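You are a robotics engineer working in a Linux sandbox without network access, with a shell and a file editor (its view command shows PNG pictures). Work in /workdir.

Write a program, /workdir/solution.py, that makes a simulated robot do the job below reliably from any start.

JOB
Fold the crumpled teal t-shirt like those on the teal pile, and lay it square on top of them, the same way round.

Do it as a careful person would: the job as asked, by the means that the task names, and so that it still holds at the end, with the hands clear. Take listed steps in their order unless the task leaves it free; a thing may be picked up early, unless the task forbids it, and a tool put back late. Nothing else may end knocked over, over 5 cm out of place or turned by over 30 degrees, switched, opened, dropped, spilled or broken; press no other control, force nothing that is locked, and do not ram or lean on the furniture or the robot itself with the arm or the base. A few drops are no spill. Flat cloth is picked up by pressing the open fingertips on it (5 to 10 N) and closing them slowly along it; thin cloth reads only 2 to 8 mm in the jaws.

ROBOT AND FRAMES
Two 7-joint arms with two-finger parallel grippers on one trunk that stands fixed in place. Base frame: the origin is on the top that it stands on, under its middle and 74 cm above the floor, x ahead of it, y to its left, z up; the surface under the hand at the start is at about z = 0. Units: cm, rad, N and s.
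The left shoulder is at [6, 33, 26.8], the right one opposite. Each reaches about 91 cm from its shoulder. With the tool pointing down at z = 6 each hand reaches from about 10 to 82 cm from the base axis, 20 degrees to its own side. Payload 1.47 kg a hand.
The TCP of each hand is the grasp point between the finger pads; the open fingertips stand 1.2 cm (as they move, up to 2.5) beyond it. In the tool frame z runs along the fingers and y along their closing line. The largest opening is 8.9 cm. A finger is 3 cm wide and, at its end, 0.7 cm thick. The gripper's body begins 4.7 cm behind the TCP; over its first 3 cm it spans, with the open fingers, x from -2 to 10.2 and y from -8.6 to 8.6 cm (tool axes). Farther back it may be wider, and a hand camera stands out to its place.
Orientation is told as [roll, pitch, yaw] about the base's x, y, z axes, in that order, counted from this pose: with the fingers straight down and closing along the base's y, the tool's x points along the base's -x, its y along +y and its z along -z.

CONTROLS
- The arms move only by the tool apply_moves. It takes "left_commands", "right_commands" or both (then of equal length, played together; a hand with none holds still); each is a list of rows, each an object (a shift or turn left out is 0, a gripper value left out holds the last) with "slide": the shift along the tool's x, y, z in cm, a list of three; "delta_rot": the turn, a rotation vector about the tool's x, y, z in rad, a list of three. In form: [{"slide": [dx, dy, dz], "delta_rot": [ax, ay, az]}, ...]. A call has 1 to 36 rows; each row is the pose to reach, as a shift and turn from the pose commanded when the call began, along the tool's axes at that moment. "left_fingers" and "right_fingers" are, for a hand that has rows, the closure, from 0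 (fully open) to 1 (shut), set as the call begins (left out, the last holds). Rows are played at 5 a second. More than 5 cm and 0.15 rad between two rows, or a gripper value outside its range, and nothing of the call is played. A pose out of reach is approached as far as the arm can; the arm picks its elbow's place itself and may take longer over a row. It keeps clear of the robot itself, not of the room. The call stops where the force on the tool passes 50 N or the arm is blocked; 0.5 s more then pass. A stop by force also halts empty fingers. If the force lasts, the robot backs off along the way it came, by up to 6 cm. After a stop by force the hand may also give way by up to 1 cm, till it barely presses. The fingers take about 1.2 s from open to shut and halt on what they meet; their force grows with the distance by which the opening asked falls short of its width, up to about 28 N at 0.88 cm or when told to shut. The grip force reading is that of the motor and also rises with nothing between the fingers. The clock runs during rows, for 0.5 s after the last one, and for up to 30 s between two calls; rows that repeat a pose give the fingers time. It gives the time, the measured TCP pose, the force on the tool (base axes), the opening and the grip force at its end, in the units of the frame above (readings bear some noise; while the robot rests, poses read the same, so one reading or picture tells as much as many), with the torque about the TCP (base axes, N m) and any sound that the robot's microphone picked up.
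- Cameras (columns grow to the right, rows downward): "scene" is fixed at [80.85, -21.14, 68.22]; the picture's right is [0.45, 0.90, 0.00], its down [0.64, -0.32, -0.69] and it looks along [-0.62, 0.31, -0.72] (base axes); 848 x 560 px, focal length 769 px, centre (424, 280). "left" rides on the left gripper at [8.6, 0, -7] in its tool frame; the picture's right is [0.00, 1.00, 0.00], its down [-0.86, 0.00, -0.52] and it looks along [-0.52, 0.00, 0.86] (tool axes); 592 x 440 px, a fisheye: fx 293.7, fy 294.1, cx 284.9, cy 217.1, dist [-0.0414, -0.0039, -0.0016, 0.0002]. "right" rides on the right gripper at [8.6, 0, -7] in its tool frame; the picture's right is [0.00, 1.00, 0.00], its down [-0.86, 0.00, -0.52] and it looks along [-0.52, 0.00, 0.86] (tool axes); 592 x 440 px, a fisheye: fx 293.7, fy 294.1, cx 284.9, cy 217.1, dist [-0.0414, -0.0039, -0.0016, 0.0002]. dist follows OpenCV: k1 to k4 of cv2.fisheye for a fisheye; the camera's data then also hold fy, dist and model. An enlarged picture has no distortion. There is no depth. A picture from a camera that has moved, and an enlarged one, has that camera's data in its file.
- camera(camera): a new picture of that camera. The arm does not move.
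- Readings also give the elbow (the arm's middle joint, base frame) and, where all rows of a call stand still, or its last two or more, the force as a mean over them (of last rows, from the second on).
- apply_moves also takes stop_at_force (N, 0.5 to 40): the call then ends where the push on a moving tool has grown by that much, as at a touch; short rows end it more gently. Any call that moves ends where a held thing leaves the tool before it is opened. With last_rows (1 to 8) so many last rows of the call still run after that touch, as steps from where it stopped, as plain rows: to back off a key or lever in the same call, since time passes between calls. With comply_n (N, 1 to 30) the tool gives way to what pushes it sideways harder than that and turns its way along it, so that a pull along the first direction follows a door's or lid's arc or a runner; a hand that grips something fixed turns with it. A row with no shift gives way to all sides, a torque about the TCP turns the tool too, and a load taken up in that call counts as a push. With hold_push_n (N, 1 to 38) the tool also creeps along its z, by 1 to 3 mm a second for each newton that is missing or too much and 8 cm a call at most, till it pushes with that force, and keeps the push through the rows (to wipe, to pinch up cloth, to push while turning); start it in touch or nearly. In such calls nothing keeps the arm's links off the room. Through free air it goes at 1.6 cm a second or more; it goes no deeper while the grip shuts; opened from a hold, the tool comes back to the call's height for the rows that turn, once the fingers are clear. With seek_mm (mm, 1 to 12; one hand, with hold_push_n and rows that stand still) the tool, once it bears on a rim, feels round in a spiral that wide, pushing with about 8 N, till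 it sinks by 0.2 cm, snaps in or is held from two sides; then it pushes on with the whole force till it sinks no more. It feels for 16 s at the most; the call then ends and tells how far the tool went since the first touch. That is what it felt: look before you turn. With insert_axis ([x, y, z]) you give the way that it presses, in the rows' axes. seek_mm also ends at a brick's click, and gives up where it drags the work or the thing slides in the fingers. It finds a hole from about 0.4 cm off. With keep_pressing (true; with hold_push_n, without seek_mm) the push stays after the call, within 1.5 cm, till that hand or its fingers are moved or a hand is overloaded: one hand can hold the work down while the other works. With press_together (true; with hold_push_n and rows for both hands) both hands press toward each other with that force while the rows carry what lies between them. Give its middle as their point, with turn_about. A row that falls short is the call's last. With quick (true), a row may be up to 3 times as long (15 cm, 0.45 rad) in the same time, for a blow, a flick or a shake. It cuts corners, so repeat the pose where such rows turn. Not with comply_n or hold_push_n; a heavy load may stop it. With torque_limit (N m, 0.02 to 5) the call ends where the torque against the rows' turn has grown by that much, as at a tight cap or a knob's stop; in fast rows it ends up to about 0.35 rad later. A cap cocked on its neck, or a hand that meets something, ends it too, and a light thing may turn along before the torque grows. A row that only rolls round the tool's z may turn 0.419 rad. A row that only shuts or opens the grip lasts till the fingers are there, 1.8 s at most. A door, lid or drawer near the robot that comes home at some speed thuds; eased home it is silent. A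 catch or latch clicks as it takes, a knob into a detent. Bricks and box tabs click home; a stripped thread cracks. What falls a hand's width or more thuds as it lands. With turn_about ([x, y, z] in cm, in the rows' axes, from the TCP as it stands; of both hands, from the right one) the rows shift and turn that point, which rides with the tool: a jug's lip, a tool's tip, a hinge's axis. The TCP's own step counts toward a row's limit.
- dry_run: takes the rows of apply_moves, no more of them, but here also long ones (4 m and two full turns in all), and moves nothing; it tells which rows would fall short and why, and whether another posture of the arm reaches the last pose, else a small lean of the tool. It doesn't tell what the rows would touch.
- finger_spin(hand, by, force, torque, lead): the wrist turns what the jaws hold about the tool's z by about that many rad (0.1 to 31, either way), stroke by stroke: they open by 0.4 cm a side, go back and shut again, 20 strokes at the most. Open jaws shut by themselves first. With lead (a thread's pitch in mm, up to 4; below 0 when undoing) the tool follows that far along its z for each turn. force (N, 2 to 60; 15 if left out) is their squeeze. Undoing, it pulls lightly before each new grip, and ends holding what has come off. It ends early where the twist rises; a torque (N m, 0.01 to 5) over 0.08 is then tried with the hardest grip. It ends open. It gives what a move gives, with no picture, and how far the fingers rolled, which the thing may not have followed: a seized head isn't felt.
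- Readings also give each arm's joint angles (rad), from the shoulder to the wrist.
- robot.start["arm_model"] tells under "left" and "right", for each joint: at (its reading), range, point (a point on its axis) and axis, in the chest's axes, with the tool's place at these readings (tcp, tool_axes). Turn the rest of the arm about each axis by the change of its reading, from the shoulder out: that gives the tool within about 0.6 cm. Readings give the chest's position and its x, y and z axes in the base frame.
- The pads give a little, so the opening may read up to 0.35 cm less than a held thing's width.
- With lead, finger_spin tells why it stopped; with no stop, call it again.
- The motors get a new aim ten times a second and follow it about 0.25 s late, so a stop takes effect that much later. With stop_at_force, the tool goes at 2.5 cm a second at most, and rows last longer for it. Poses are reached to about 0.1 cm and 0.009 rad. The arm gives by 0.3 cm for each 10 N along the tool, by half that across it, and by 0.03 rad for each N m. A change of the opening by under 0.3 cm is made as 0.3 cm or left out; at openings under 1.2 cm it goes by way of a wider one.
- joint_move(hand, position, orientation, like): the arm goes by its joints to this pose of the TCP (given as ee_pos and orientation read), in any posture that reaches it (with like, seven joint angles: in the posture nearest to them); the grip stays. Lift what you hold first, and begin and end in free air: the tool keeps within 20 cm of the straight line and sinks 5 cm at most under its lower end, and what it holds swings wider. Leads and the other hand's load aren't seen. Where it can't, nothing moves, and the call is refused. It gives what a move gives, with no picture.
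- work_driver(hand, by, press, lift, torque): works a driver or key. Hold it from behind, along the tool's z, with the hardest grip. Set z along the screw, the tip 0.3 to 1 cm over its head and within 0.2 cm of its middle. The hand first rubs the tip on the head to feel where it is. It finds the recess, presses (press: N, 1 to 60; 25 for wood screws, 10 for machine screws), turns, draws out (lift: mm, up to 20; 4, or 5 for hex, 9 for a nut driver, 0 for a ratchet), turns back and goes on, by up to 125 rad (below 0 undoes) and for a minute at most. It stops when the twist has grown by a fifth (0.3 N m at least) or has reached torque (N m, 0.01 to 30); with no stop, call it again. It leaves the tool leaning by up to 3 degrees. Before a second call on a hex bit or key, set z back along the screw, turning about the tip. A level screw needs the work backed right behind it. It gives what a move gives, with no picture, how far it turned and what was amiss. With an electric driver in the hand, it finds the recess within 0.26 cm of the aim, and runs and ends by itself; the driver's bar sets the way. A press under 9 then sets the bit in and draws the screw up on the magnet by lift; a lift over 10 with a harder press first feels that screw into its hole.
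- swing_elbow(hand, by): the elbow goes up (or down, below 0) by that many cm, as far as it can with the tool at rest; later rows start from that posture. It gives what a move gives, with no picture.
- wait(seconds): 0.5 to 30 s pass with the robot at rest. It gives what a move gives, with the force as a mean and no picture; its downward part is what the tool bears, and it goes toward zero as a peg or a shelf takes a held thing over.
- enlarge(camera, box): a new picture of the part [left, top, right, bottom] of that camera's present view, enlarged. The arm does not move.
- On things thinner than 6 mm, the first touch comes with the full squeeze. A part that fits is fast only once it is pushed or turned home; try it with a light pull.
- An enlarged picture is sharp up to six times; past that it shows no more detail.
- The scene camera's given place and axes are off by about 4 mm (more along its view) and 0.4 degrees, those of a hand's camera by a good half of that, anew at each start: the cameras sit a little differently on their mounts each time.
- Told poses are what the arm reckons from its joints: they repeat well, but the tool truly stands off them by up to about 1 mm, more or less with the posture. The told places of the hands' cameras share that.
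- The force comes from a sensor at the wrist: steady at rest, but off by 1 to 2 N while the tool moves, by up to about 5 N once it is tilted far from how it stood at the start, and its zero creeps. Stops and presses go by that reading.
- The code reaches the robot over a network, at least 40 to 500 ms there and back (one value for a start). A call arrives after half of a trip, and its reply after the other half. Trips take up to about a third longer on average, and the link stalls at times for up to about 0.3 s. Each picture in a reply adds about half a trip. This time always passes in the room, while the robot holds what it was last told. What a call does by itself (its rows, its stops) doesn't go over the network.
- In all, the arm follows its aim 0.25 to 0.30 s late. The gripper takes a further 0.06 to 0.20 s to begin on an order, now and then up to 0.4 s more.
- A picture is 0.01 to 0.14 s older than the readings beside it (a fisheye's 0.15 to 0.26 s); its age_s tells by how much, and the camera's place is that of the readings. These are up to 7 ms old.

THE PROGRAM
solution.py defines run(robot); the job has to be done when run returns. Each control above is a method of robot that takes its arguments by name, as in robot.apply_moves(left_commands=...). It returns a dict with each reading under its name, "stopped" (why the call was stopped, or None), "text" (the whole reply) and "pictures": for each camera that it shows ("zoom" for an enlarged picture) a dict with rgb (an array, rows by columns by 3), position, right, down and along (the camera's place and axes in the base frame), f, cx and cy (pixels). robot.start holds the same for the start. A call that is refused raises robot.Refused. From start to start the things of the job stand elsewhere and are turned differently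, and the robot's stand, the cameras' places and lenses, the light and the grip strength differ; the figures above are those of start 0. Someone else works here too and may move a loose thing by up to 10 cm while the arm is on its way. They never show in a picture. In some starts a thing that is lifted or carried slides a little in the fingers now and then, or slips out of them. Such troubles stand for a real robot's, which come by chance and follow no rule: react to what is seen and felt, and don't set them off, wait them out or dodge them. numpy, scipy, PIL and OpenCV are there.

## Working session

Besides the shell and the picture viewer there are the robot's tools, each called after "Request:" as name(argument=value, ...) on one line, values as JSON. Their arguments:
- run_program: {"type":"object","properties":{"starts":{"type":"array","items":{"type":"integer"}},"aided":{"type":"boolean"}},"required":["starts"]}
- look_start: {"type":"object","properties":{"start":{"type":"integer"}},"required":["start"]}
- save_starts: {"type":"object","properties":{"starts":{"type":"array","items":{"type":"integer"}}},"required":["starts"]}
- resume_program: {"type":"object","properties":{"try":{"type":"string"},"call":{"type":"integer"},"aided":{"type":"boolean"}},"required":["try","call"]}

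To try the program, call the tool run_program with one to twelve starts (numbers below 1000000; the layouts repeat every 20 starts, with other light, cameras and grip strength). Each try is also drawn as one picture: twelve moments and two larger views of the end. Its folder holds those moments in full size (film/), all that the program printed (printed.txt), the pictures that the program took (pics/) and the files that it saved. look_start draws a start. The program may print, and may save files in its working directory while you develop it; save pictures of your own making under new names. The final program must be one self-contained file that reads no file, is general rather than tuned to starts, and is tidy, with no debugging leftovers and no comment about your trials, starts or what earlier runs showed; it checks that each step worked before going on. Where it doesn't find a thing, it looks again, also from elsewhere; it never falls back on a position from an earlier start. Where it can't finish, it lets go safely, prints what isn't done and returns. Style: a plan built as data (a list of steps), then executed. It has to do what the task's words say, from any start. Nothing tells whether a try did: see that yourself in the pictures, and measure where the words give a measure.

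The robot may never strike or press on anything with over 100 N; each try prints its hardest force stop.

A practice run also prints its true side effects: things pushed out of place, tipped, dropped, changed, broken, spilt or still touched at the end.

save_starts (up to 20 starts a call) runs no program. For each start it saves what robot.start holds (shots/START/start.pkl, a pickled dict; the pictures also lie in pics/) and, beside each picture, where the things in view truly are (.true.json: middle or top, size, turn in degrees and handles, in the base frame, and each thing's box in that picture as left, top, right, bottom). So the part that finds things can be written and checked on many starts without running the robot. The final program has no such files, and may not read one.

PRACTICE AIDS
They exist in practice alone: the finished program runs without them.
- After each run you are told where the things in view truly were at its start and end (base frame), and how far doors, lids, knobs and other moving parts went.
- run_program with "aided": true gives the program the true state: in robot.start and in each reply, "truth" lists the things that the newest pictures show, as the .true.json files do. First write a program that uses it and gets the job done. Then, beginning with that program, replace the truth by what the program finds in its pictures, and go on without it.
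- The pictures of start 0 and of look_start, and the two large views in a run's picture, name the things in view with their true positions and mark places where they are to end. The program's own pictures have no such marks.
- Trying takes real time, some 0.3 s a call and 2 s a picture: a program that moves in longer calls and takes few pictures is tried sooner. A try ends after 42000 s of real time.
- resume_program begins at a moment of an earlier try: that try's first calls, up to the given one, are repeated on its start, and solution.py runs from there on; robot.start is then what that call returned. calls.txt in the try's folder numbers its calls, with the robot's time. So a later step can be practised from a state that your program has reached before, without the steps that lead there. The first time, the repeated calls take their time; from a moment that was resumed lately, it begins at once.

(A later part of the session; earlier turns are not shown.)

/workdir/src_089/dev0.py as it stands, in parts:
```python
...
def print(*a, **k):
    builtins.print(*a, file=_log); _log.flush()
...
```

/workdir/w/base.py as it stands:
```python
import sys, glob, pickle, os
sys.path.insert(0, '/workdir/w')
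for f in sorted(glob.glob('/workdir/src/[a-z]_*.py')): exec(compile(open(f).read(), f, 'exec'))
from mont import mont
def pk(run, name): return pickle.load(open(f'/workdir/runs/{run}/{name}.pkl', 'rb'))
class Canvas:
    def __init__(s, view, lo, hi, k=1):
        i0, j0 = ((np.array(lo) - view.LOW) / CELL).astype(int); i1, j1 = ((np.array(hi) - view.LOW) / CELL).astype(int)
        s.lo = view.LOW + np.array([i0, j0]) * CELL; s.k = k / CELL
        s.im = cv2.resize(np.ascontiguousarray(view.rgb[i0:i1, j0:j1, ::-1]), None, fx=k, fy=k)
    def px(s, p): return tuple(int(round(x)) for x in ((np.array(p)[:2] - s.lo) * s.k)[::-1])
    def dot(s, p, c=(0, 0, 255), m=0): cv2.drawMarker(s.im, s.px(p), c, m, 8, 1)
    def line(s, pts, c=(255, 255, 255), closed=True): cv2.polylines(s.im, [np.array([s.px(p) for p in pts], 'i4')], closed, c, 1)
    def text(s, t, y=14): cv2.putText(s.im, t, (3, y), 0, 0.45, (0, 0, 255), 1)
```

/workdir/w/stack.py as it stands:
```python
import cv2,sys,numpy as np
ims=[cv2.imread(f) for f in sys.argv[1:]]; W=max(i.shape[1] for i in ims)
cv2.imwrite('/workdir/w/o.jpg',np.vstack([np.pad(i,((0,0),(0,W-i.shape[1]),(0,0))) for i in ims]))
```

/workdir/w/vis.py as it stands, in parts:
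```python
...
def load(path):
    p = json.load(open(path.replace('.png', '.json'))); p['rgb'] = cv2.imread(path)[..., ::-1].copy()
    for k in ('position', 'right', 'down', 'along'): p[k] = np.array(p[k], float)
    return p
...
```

View /workdir/w/o.jpg

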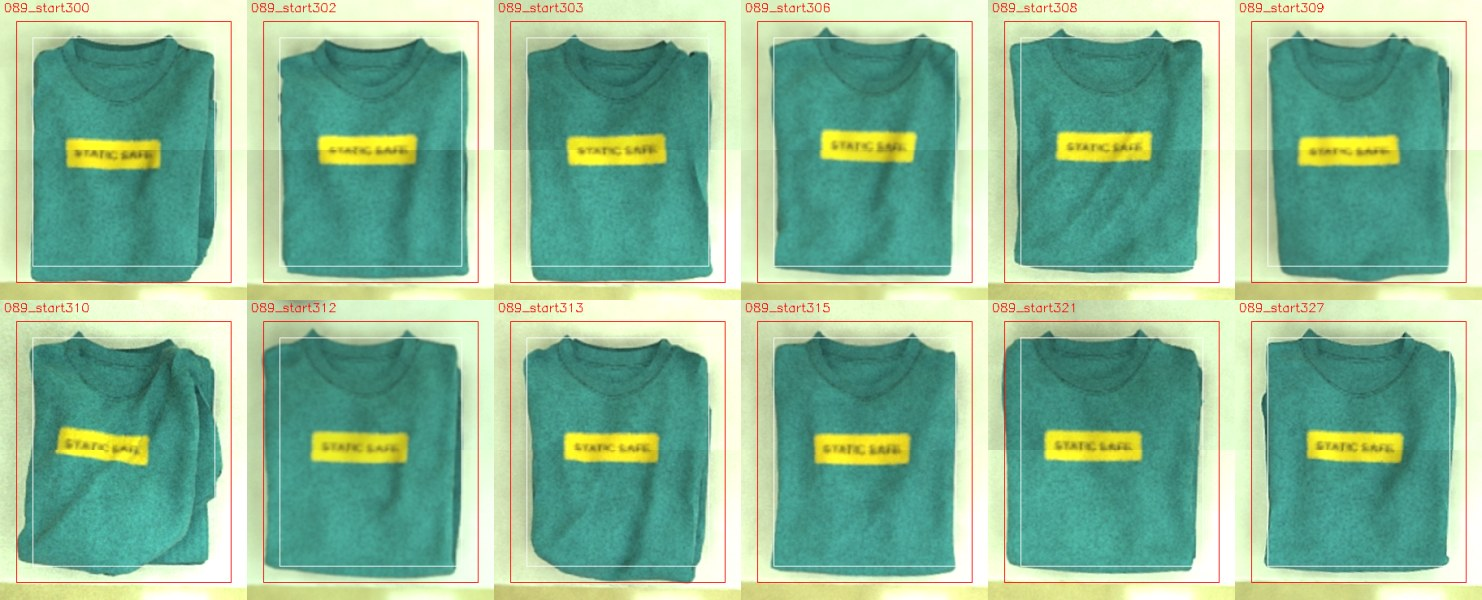

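```bash
cd /workdir && ls shots | head -30; ls shots/5 shots/5/pics; python3 - <<'E'
import json,glob
for s in (0,5,17):
    f=glob.glob(f'shots/{s}/pics/*scene*.true.json')[0]
    print(s)
    for t in (json.load(open(f)) if isinstance(json.load(open(f)),list) else json.load(open(f))['things']):
        print('  ',{k:t[k] for k in t if k in('name','centre','size','yaw','top_z')})
E
python3 w/stack.py shots/5/pics/*scene.png shots/17/pics/*scene.png; ls runs | grep -E "start(5|17|25|37|45|57|65|77|85|97|1[0-9]*[57])$" | head
```

```text
0
1
10
11
12
13
14
15
16
17
18
19
2
3
4
5
6
7
8
9
shots/5:
pics
start.pkl

shots/5/pics:
000_left.json
000_left.png
000_left.true.json
000_right.json
000_right.png
000_right.true.json
000_scene.json
000_scene.png
000_scene.true.json
0
   {'name': 'teal t-shirt', 'centre': [47.2, 4.0, 2.0], 'top_z': 8.9}
   {'name': 'folded teal t-shirt', 'centre': [47.0, 45.0, 2.9], 'size': [28.6, 37.2, 2.0], 'yaw': 91.0}
   {'name': 'folded teal t-shirt', 'centre': [46.4, 45.7, 0.9], 'size': [28.6, 37.2, 2.0], 'yaw': 89.0}
5
   {'name': 'teal t-shirt', 'centre': [25.7, -3.0, 2.0], 'top_z': 8.9}
   {'name': 'folded teal t-shirt', 'centre': [58.0, 33.9, 2.9], 'size': [28.6, 37.2, 2.0], 'yaw': 46.0}
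   {'name': 'folded teal t-shirt', 'centre': [58.0, 34.8, 0.9], 'size': [28.6, 37.2, 2.0], 'yaw': 44.0}
17
   {'name': 'teal t-shirt', 'centre': [45.8, 1.5, 2.0], 'top_z': 8.9}
010_start17
010_start5
018_start25
031_start107
035_start127
039_start147
040_start167
052_start187
087_start17
```

View /workdir/w/o.jpg

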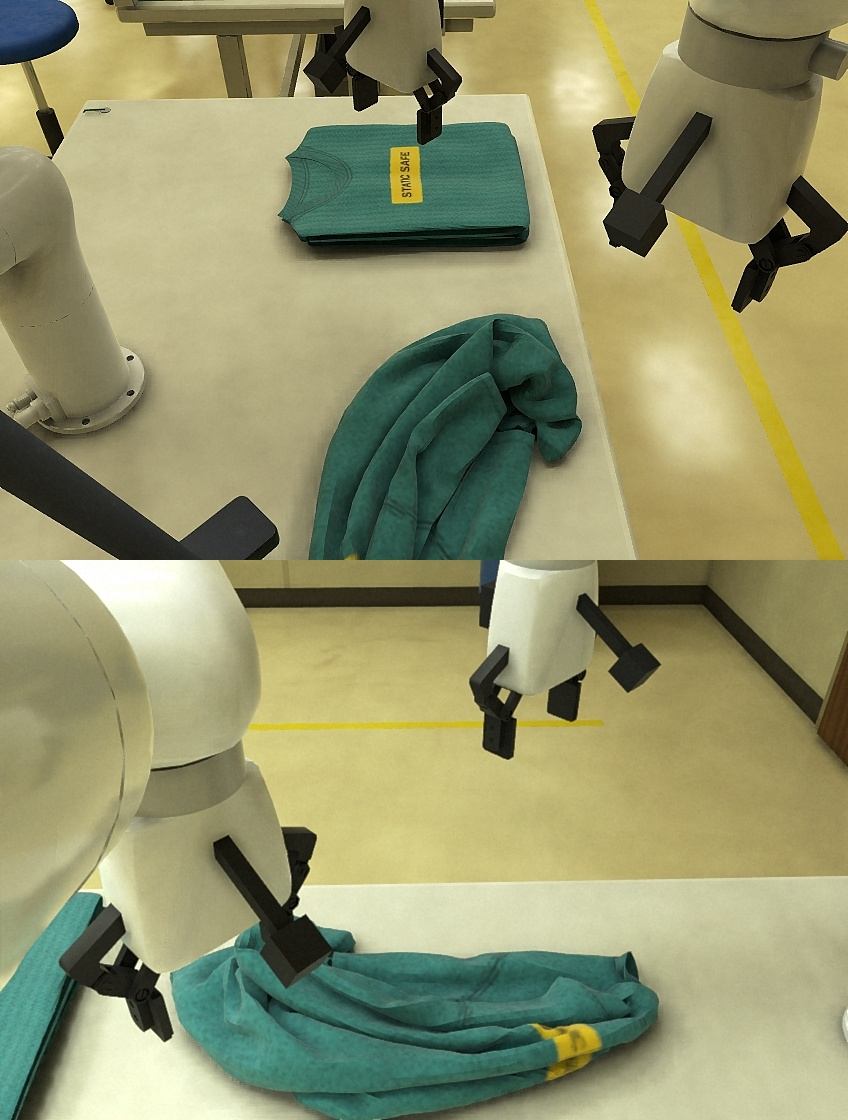

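```bash
cd /workdir && for n in 074 076 078 080 081 082 083 084 085 086 088 089; do d=$(ls -d runs/${n}_* 2>/dev/null| head -1); [ -n "$d" ] && echo $n $(ls -d runs/${n}_* | wc -l) $(grep -o "hem_in=[0-9.]*\|hem_jaw=[0-9.]*\|hem_side=[0-9.]*\|deep=[0-9.]*\| half=[0-9.]*" $d/solution.py | tr '\n' ' ') "|" $(grep -A1 "^def vary" $d/solution.py | tail -1 | cut -c1-150); done; grep -n "side_at_far_edge\|job.ends = \|job.span" runs/088_start290/solution.py | cut -c1-200; cat w/hm.py | head -30
```

```text
074 1 half=11.7 deep=10.2 hem_in=0.6 hem_side=2.0 hem_jaw=3.6 | pass
076 1 half=11.7 deep=10.2 hem_in=0.6 hem_side=2.0 hem_jaw=3.6 | pass
078 1 half=11.7 deep=10.2 hem_in=0.6 hem_side=2.0 hem_jaw=3.6 | pass
080 1 half=11.7 deep=10.2 hem_in=0.6 hem_side=2.0 hem_jaw=3.6 | pass
081 1 half=11.7 deep=10.2 hem_in=0.6 hem_side=2.0 hem_jaw=3.6 | pass
082 12 half=11.7 deep=10.2 hem_in=0.6 hem_side=2.0 hem_jaw=3.6 | P["keep"] = START % 2
083 1 half=11.7 deep=10.2 hem_in=0.6 hem_side=2.0 hem_jaw=3.6 | pass
084 1 half=11.7 deep=10.2 hem_in=0.6 hem_side=2.0 hem_jaw=3.6 | pass
085 1 half=11.7 deep=10.2 hem_in=0.6 hem_side=2.0 hem_jaw=3.6 | pass
086 12 half=11.7 deep=10.2 hem_in=0.6 hem_side=2.0 hem_jaw=3.6 | P["tip"] = (START // 2) % 2
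088 12 half=11.7 deep=10.2 hem_in= hem_side=2.0 hem_jaw=3.6 | P["skew"] = (0.3, 0.23)[START % 2]
089 12 half=11.7 deep=10.2 hem_in=0.3 hem_side=2.0 hem_jaw=3.6 | P["late"] = 1.5; P["early"] = (-1, 1)[START % 2]
856:    job.span = span_of(job.arms)
857:    print("span", job.span)
858:    if not 48 < job.span < 62:
886:    bench, span, out = job.bench, job.span - 1, P["out"]
887:    job.ends = {"left": np.array([32.3, -10.8]), "right": np.array([32.3 - out, -10.8 - np.sqrt(span ** 2 - out ** 2)])}
924:    job.ends = {"left": np.array([13, along["left"] - flat.top]), "right": np.array([13, along["right"] - flat.top + 1.5])}
"""hm.py K,K runs: close view of the hem's far corner"""
exec(open('/workdir/w/base.py').read())
import re
ims=[]
for r in sys.argv[2:]:
    fs=sorted(glob.glob(f'{r}/look*.pkl')); log=open(f'{r}/log.txt').read()
    fl=re.findall(r'\nflat Frame\(origin=array\((\[.*?\])\).*? med (\S+)',log)
    ws=[re.findall(r' w(\S+) g',p.split('== lay_again')[0])[-1] for p in log.split('== take_far_side')[1:]]
    for k in map(int,sys.argv[1].split(',')):
        if k>len(ws)+1: continue
        ps=pickle.load(open(fs[k],'rb')); o=np.array(eval(fl[k-1][0]))
        for p in ps:
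            tl=colours(p['rgb'])[0]
            if tl.sum()>500: p['rgb']=np.clip(p['rgb']*(np.array([65,145,130])/np.median(p['rgb'][tl],0)),0,255).astype('u1')
        c=Canvas(TopView(ps,0.6),o+(-40,-72),o+(3,-47),1.4); c.line([o+(-40,-68),o+(3,-68)],(0,0,255)); c.text(r[-3:]+' %d m%s'%(k,fl[k-1][1]),12); c.text(ws[k-1] if k<=len(ws) else '',26); ims.append(c.im)
mont(ims,'/workdir/w/o.jpg',10,300)
```

```bash
cd /workdir && cat > w/ta.py <<'E'
import re,sys,numpy as np
for r in sys.argv[1:]:
    log=open(f'{r}/log.txt').read()
    def rows(a,b):
        seg=log.split(a,1)[1].split(b,1)[0]
        out=[]
        for l in seg.split('\n'):
            m=re.findall(r'(\S+) o\S+ F(\S+) w(\S+)',l)
            if len(m)==2: out.append([(np.array(eval(p)),np.array(eval(f)),float(w)) for p,f,w in m])
        return out
    try:
        R=rows('== hang\n','== check_hang')
        s=' '.join('%.1f'%((b[1]-a[1])@((a[0]-b[0])/np.linalg.norm(a[0]-b[0]))/2) for a,b in R)
        H=rows('== fold_up_hem','== lift_packet'); G=rows('== lift_packet','== lay_down')
        print(r[-3:],s,'| hem',H[-1][0][2],H[-1][1][2],'gath',G[-1][0][2],G[-1][1][2],'n',len(G),'F',[ (g[0][1][2],g[1][1][2]) for g in G[3:6]])
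    except Exception as e: print(r,e)
E
python3 w/ta.py runs/088_* runs/089_* | sed 's/np.float64//g'
```

```text
290 0.9 1.3 1.9 | hem 0.45 0.28 gath 0.87 0.81 n 8 F [((2.3), (2.0)), ((4.3), (4.4)), ((11.4), (7.1))]
291 0.6 1.1 1.6 | hem 0.24 0.2 gath 0.8 0.8 n 8 F [((2.2), (2.1)), ((2.1), (3.4)), ((6.8), (7.5))]
292 0.5 1.1 | hem 0.31 0.19 gath 0.79 1.03 n 8 F [((1.7), (1.1)), ((6.2), (3.0)), ((9.1), (6.6))]
293 0.1 0.7 | hem 0.32 0.32 gath 0.99 0.97 n 8 F [((2.2), (3.4)), ((5.7), (5.9)), ((13.3), (12.3))]
294 -0.3 0.0 0.9 | hem 0.29 0.19 gath 0.77 0.65 n 8 F [((1.3), (0.8)), ((1.0), (1.9)), ((5.2), (5.4))]
295 0.3 0.5 1.1 | hem 0.4 0.32 gath 1.12 0.8 n 8 F [((2.2), (2.8)), ((5.6), (3.5)), ((10.3), (10.2))]
296 -0.7 -0.3 -0.0 | hem 0.26 0.23 gath 0.82 0.63 n 8 F [((2.3), (2.2)), ((2.8), (4.4)), ((5.2), (8.0))]
298 -0.4 -0.4 0.3 | hem 0.31 0.29 gath 0.65 0.73 n 8 F [((1.2), (1.2)), ((2.2), (1.8)), ((4.2), (6.1))]
299 0.3 0.7 1.2 | hem 0.36 0.2 gath 0.81 0.81 n 8 F [((2.5), (2.8)), ((3.1), (4.4)), ((8.6), (9.3))]
runs/088_start301 list index out of range
304 0.2 0.6 1.1 | hem 0.22 0.22 gath 0.7 0.81 n 8 F [((1.0), (0.1)), ((1.9), (1.6)), ((7.0), (4.7))]
307 0.2 0.4 0.8 | hem 0.24 0.29 gath 0.68 0.76 n 8 F [((3.6), (2.8)), ((6.3), (4.4)), ((10.8), (8.1))]
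300 0.5 1.2 | hem 0.16 0.2 gath 0.76 0.72 n 8 F [((0.5), (2.3)), ((0.2), (4.5)), ((2.7), (8.4))]
302 0.4 1.2 | hem 0.31 0.27 gath 0.82 0.82 n 8 F [((2.5), (4.0)), ((3.9), (5.5)), ((9.0), (11.5))]
303 -0.0 0.6 | hem 0.29 0.21 gath 0.73 0.68 n 8 F [((1.3), (2.0)), ((4.1), (3.6)), ((6.2), (5.7))]
306 0.8 1.3 | hem 0.27 0.32 gath 0.76 0.8 n 8 F [((3.1), (3.7)), ((4.8), (4.4)), ((11.4), (9.7))]
308 0.6 1.0 1.9 | hem 0.23 0.4 gath 0.68 0.88 n 8 F [((1.2), (2.3)), ((1.9), (3.1)), ((9.0), (9.5))]
309 0.2 0.6 1.6 | hem 0.36 0.21 gath 0.69 0.72 n 8 F [((0.3), (0.4)), ((2.7), (3.3)), ((5.9), (4.6))]
310 0.2 0.7 2.1 | hem 0.21 0.23 gath 0.6 0.73 n 8 F [((2.0), (0.7)), ((1.9), (2.2)), ((4.1), (4.7))]
312 -0.1 0.7 | hem 0.32 0.29 gath 0.77 0.96 n 8 F [((3.2), (3.3)), ((3.7), (4.7)), ((8.9), (12.7))]
313 1.0 1.3 2.3 | hem 0.32 0.24 gath 0.68 0.71 n 8 F [((1.9), (2.6)), ((6.5), (3.3)), ((10.9), (7.9))]
315 0.3 1.0 | hem 0.33 0.33 gath 0.87 0.84 n 8 F [((1.9), (2.1)), ((2.4), (3.2)), ((5.7), (9.6))]
321 0.5 1.0 2.0 | hem 0.32 0.24 gath 0.76 1.04 n 8 F [((2.4), (3.4)), ((4.9), (5.1)), ((10.4), (11.7))]
327 0.3 0.8 | hem 0.32 0.32 gath 0.72 0.83 n 8 F [((1.9), (2.3)), ((4.7), (4.6)), ((10.2), (9.4))]
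```

```bash
cd /workdir && grep -o "hem_in=[^)]*)" runs/088_start290/solution.py; grep -n 'hem_in"' runs/088_start290/solution.py runs/086_*/solution.py | head -3 | cut -c1-260; python3 w/ta.py runs/086_* runs/082_* | sed 's/np.float64//g' | cut -d'|' -f2; diff <(sed -n '/^def fold_up_hem/,/^def holding_sh/p' runs/088_start290/solution.py) <(sed -n '/^def fold_up_hem/,/^def holding_sh/p' src/f_job.py)
```

```text
hem_in=dict(left=0.4, right=-0.2)
runs/088_start290/solution.py:1043:        start = frame.place(side + P["hem_side"] * SIDE[hand], flat.ends(side + 2 * SIDE[hand])[0] + P["hem_in"][hand])
runs/086_start272/solution.py:1014:        start = frame.place(side + P["hem_side"] * SIDE[hand], flat.ends(side + 2 * SIDE[hand])[0] + P["hem_in"])
runs/086_start274/solution.py:1014:        start = frame.place(side + P["hem_side"] * SIDE[hand], flat.ends(side + 2 * SIDE[hand])[0] + P["hem_in"])
 hem 0.36 0.32 gath 0.76 0.84 n 8 F [((2.5), (3.4)), ((5.4), (4.3)), ((12.7), (10.7))]
 hem 0.21 0.48 gath 0.87 0.97 n 8 F [((4.0), (1.7)), ((6.4), (2.4)), ((19.0), (5.5))]
 hem 0.31 0.23 gath 0.66 0.7 n 8 F [((2.7), (2.8)), ((4.2), (4.2)), ((7.2), (10.7))]
 hem 0.31 0.31 gath 1.04 0.84 n 8 F [((1.0), (3.7)), ((2.7), (5.6)), ((11.1), (9.4))]
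 hem 0.31 0.47 gath 0.68 0.81 n 8 F [((0.9), (1.8)), ((0.8), (3.1)), ((8.6), (6.9))]
 hem 0.26 0.29 gath 0.64 0.77 n 8 F [((1.1), (1.8)), ((2.7), (3.3)), ((6.7), (5.6))]
 hem 0.21 0.32 gath 0.8 0.84 n 8 F [((1.6), (2.1)), ((3.0), (3.6)), ((5.2), (11.1))]
 hem 0.36 0.41 gath 0.77 0.77 n 8 F [((1.8), (2.9)), ((3.2), (3.3)), ((4.1), (9.9))]
 hem 0.37 0.23 gath 0.76 0.76 n 8 F [((2.5), (1.6)), ((3.4), (3.3)), ((11.5), (5.6))]
 hem 0.35 0.33 gath 0.64 0.79 n 8 F [((1.5), (0.4)), ((1.1), (3.6)), ((5.6), (6.6))]
runs/086_start287 list index out of range
 hem 0.32 0.35 gath 0.73 0.91 n 8 F [((1.0), (3.6)), ((3.6), (5.3)), ((6.7), (9.8))]
 hem 0.35 0.35 gath 0.8 0.84 n 8 F [((1.6), (1.2)), ((3.6), (0.5)), ((8.7), (4.1))]
 hem 0.27 0.32 gath 0.76 0.84 n 8 F [((2.9), (1.4)), ((5.0), (3.2)), ((10.5), (7.6))]
 hem 0.32 0.32 gath 0.92 0.8 n 8 F [((2.3), (2.8)), ((1.5), (4.8)), ((9.6), (10.4))]
 hem 0.41 0.37 gath 1.0 0.81 n 8 F [((1.6), (2.6)), ((3.4), (3.4)), ((8.3), (6.9))]
 hem 0.21 0.31 gath 0.73 0.68 n 8 F [((1.3), (2.8)), ((0.8), (4.4)), ((7.6), (7.0))]
 hem 0.29 0.36 gath 0.88 0.88 n 8 F [((1.8), (2.5)), ((4.1), (4.6)), ((10.7), (9.4))]
 hem 0.32 0.35 gath 0.99 0.72 n 8 F [((3.3), (2.8)), ((6.3), (3.9)), ((10.4), (9.3))]
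 hem 0.28 0.24 gath 0.92 0.76 n 8 F [((1.6), (3.6)), ((5.2), (4.6)), ((8.7), (7.2))]
runs/082_start269 list index out of range
 hem 0.34 0.27 gath 0.68 0.87 n 8 F [((2.1), (2.1)), ((5.2), (4.7)), ((7.5), (10.4))]
 hem 0.23 0.31 gath 0.74 0.82 n 8 F [((1.7), (2.8)), ((2.8), (4.1)), ((8.3), (9.7))]
 hem 0.41 0.32 gath 0.81 0.81 n 8 F [((3.5), (4.0)), ((7.0), (5.9)), ((12.2), (13.1))]
10c10
<         start = frame.place(side + P["hem_side"] * SIDE[hand], flat.ends(side + 2 * SIDE[hand])[0] + P["hem_in"][hand])
---
>         start = frame.place(side + P["hem_side"] * SIDE[hand], flat.ends(side + 2 * SIDE[hand])[0] + P["hem_in"])
```

```bash
cd /workdir && ls w; ls runs/087_*; ls runs/087_start17/pics | head -40; cat runs/087_start17/printed.txt | head; python3 - <<'E'
import json,glob
for s in (0,5,17):
  seen={}
  for f in glob.glob(f'shots/{s}/pics/*.true.json'):
    d=json.load(open(f))
    for t in (d if isinstance(d,list) else d['things']):
        seen[(t['name'],t['centre'][2])]={k:t[k] for k in t if k in('centre','size','yaw')}
  print(s,seen)
E
```

```text
a.jpg
b.jpg
base.py
co.py
crop.py
cs.py
cu.py
e.py
e_main.py
ed.py
fake.py
fin.py
fs
hg.py
hm.py
hp.py
hq.py
jl.py
jm.py
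kin.py
lg.py
lib0.py
lk.py
ly.py
m_left.jpg
m_right.jpg
m_scene.jpg
md.py
mont.py
nk.py
o.jpg
o1.jpg
o2.jpg
ov.py
pk.py
pk2.py
pl.py
pr.py
pv.py
r.sh
rd.py
rel.py
rp.py
sc.py
see.py
sh.py
st.py
stack.py
sw.py
t1.py
t10.py
t2.py
t3.py
t4.py
t5.py
t6.py
t7.py
t8.py
t9.py
ta.py
tail.sh
tr.py
tv.py
v.py
v_shot.py
vis.py
ws.py
x.py
z3.py
zz.py
pics
000_left.json
000_left.png
000_right.json
000_right.png
000_scene.json
000_scene.png
0 {('teal t-shirt', 2.0): {'centre': [47.2, 4.0, 2.0]}, ('folded teal t-shirt', 2.9): {'centre': [47.0, 45.0, 2.9], 'size': [28.6, 37.2, 2.0], 'yaw': 91.0}, ('folded teal t-shirt', 0.9): {'centre': [46.4, 45.7, 0.9], 'size': [28.6, 37.2, 2.0], 'yaw': 89.0}}
5 {('teal t-shirt', 2.0): {'centre': [25.7, -3.0, 2.0]}, ('folded teal t-shirt', 2.9): {'centre': [58.0, 33.9, 2.9], 'size': [28.6, 37.2, 2.0], 'yaw': 46.0}, ('folded teal t-shirt', 0.9): {'centre': [58.0, 34.8, 0.9], 'size': [28.6, 37.2, 2.0], 'yaw': 44.0}}
17 {('teal t-shirt', 2.0): {'centre': [45.8, 1.5, 2.0]}}cat: runs/087_start17/printed.txt: No such file or directory
```

```bash
cd /workdir && ls runs/010_start17/pics runs/010_start5/pics runs/018_start25/pics | head -70; ls runs | grep ^010; cat w/ly.py; cat w/fake.py | head -80; cat w/t8.py
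```

```text
010_start10
010_start12
010_start17
010_start5
exec(open('/workdir/w/base.py').read())
ims=[]
for r in sys.argv[1:]:
    for f in sorted(glob.glob(f'{r}/lay*.pkl'))[-2:]:
        ps=pickle.load(open(f,'rb')); m=np.mean([p['position'][:2] for p in ps],0)
        c=Canvas(TopView(ps,6),m-[38,28],m+[14,28],1.3); c.text(r[5:]+f[-7:-4]); ims.append(c.im)
mont(ims,'/workdir/w/o.jpg',5,330)
"""kinematic stand-in for the robot: plays plans offline and reports the arms' gap and joint limits"""
__name__='fake'
exec(open('/workdir/w/kin.py').read())
class Fake:
    def __init__(s,q,verbose=False):
        s.q=dict(zip(HANDS,q)); s.w=dict.fromkeys(HANDS,8.9); s.start=s.state(); s.reset(); s.verbose=verbose; s.n=0
    def reset(s): s.worst=(99,); s.res=0; s.lo={h:np.full(7,9.) for h in HANDS}; s.hi={h:np.full(7,-9.) for h in HANDS}
    def state(s):
        d=dict(stopped=None,text='',t=0)
        for h in HANDS:
            t,r,p,_=fk(h,s.q[h]); d.update({h+'_ee_pos':t,h+'_orientation':Rotation.from_matrix(r@DOWN.T).as_euler('xyz'),h+'_gripper_width':max(s.w[h],0.36),h+'_grip_force':25,h+'_joint angles':s.q[h],h+'_elbow':p[3],h+'_ft_force':[0,0,0]})
        return d
    def show(s,g):
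        if s.verbose:
            d=s.state(); f=lambda v,n=1:",".join(f"{x:.{n}f}" for x in v)
            print('  ',' | '.join(f"{f(d[h+'_ee_pos'],0)} o{f(d[h+'_orientation'])} j{f(s.q[h])} e{f(d[h+'_elbow'],0)}" for h in HANDS),*g)
    def apply_moves(s,**k):
        st={h:fk(h,s.q[h])[:2] for h in HANDS}; n=len(k.get('left_commands') or k['right_commands']); w=(99,)
        for i in range(n):
            for h in HANDS:
                if h+'_commands' in k:
                    c=k[h+'_commands'][i]; b=k[h+'_commands'][i-1] if i else dict(slide=[0,0,0],delta_rot=[0,0,0]); assert np.linalg.norm(np.subtract(c['slide'],b['slide']))<(14.9 if k.get('quick') else 4.98) and Rotation.from_matrix(turn(c['delta_rot'])@turn(b['delta_rot']).T).magnitude()<(0.44 if k.get('quick') else 0.148),'row %d too long'%i; t,r=st[h]; s.q[h],e=ik(h,t+r@c['slide'],r@turn(c['delta_rot']),s.q[h]); s.res=max(s.res,e)
                    s.lo[h]=np.minimum(s.lo[h],s.q[h]); s.hi[h]=np.maximum(s.hi[h],s.q[h])
                    if h+'_fingers' in k: s.w[h]=8.9*(1-k[h+'_fingers'])
            w=min(w,gap(s.q['left'],s.q['right'])[0])
        s.worst=min(s.worst,w); s.show(w); return s.state()
    def joint_move(s,hand,position,orientation,like):
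        s.q[hand],e=ik(hand,np.array(position),Rotation.from_euler('xyz',orientation).as_matrix()@DOWN,like); s.show(()); return s.state()
    def camera(s,camera): return {'pictures':{camera:None}}
    def report(s):
        return 'gap %s res %.1f'%(' '.join(map(str,s.worst)),s.res)+''.join(' | %s j2 %.1f j4 %.1f j6 %.1f j7 %.1f..%.1f'%(h[0],s.lo[h][1],s.hi[h][3],s.lo[h][5],s.lo[h][6],s.hi[h][6]) for h in HANDS)
Blob.still_in=lambda s,p:True
Job.see_pile=lambda s,p:(s.arms.hover({'left':p.frame.place(5,4)},p.frame),p)[1]
LAY = {1: (42, 35), 4: (47, 50), 7: (47, 35), 8: (42, 50), 16: (42, 50), 19: (42, 50), 11: (42, 45), 12: (37, 45), 18: (47, 50)}
def at(run,step,look,verbose=False):
    log=open(f'/workdir/runs/{run}/log.txt').read().split('\n'); i=log.index('== '+step)
    l=[x for x in log[:i] if x.startswith('#')][-1]
    job=Job(Fake(parse(l),verbose)); c=np.array(LAY.get(int(run.split('start')[1])%20,(47,45)),float)
    job.pile=Pile(Frame(c,BASE.u),35,27.8,3.8); job.bench=Frame(np.array([43.5,min(c[1]-19.4,32)]),BASE.u); job.width=28
    ps=pickle.load(open(sorted(glob.glob(f'/workdir/runs/{run}/look*.pkl'))[look],'rb'))
    job.flat=Flat(TopView(ps,0.6).blobs(job.pile)[0],job.bench); return job
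Fake.Refused=KeyError
exec(open('/workdir/w/fake.py').read())
Peek.do=lambda s,a:None
truth=lambda *a:None
_s=Fake.state
def st(s):
    d=_s(s); s.k=getattr(s,'k',0)+0.05
    for h in HANDS: d[h+'_gripper_width']+=s.k
    return d
Fake.state=st
Job.see_pile=lambda s,p,h=0:(s.arms.hover({'left':p.frame.place(5,4)},p.frame),p)[1]
Pinch.thickest=99
P['skew']=0.3
_p=print
def print(*a):
    if not str(a[0]).startswith(('pins','carry')): _p(*a)
def sp(job):
    job.packet=Pile(0,0,0,0,Frame(job.pile.frame.place(3,0),BASE.u)); return []
for r in ('039_start140','039_start141','039_start144','035_start132'):
    job=at(r,'bring_hem_nearer',4,r[-3:] in sys.argv); job.bench.origin[1]=min(job.bench.origin[1],26); job.height=3.9
    for f in (bring_hem_nearer,fold_up_hem,lift_packet,lay_down_packet,tip_collar_back,sp,draw_shoulders):
        job.arms.robot.reset(); job.arms.robot.k=0
        try: job.arms.run(f(job))
        except Trouble as e: print(e)
        if f is bring_hem_nearer:
            fl=job.flat; c=job.carry; fl.points[:,1]*=(67-c)/67; fl.end+=c
        if f is not sp: print(r[-3:],job.pile.frame.origin,f.__name__[:9],job.arms.robot.report())ls: cannot access 'runs/010_start17/pics': No such file or directory
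ls: cannot access 'runs/010_start5/pics': No such file or directory
ls: cannot access 'runs/018_start25/pics': No such file or directory
```

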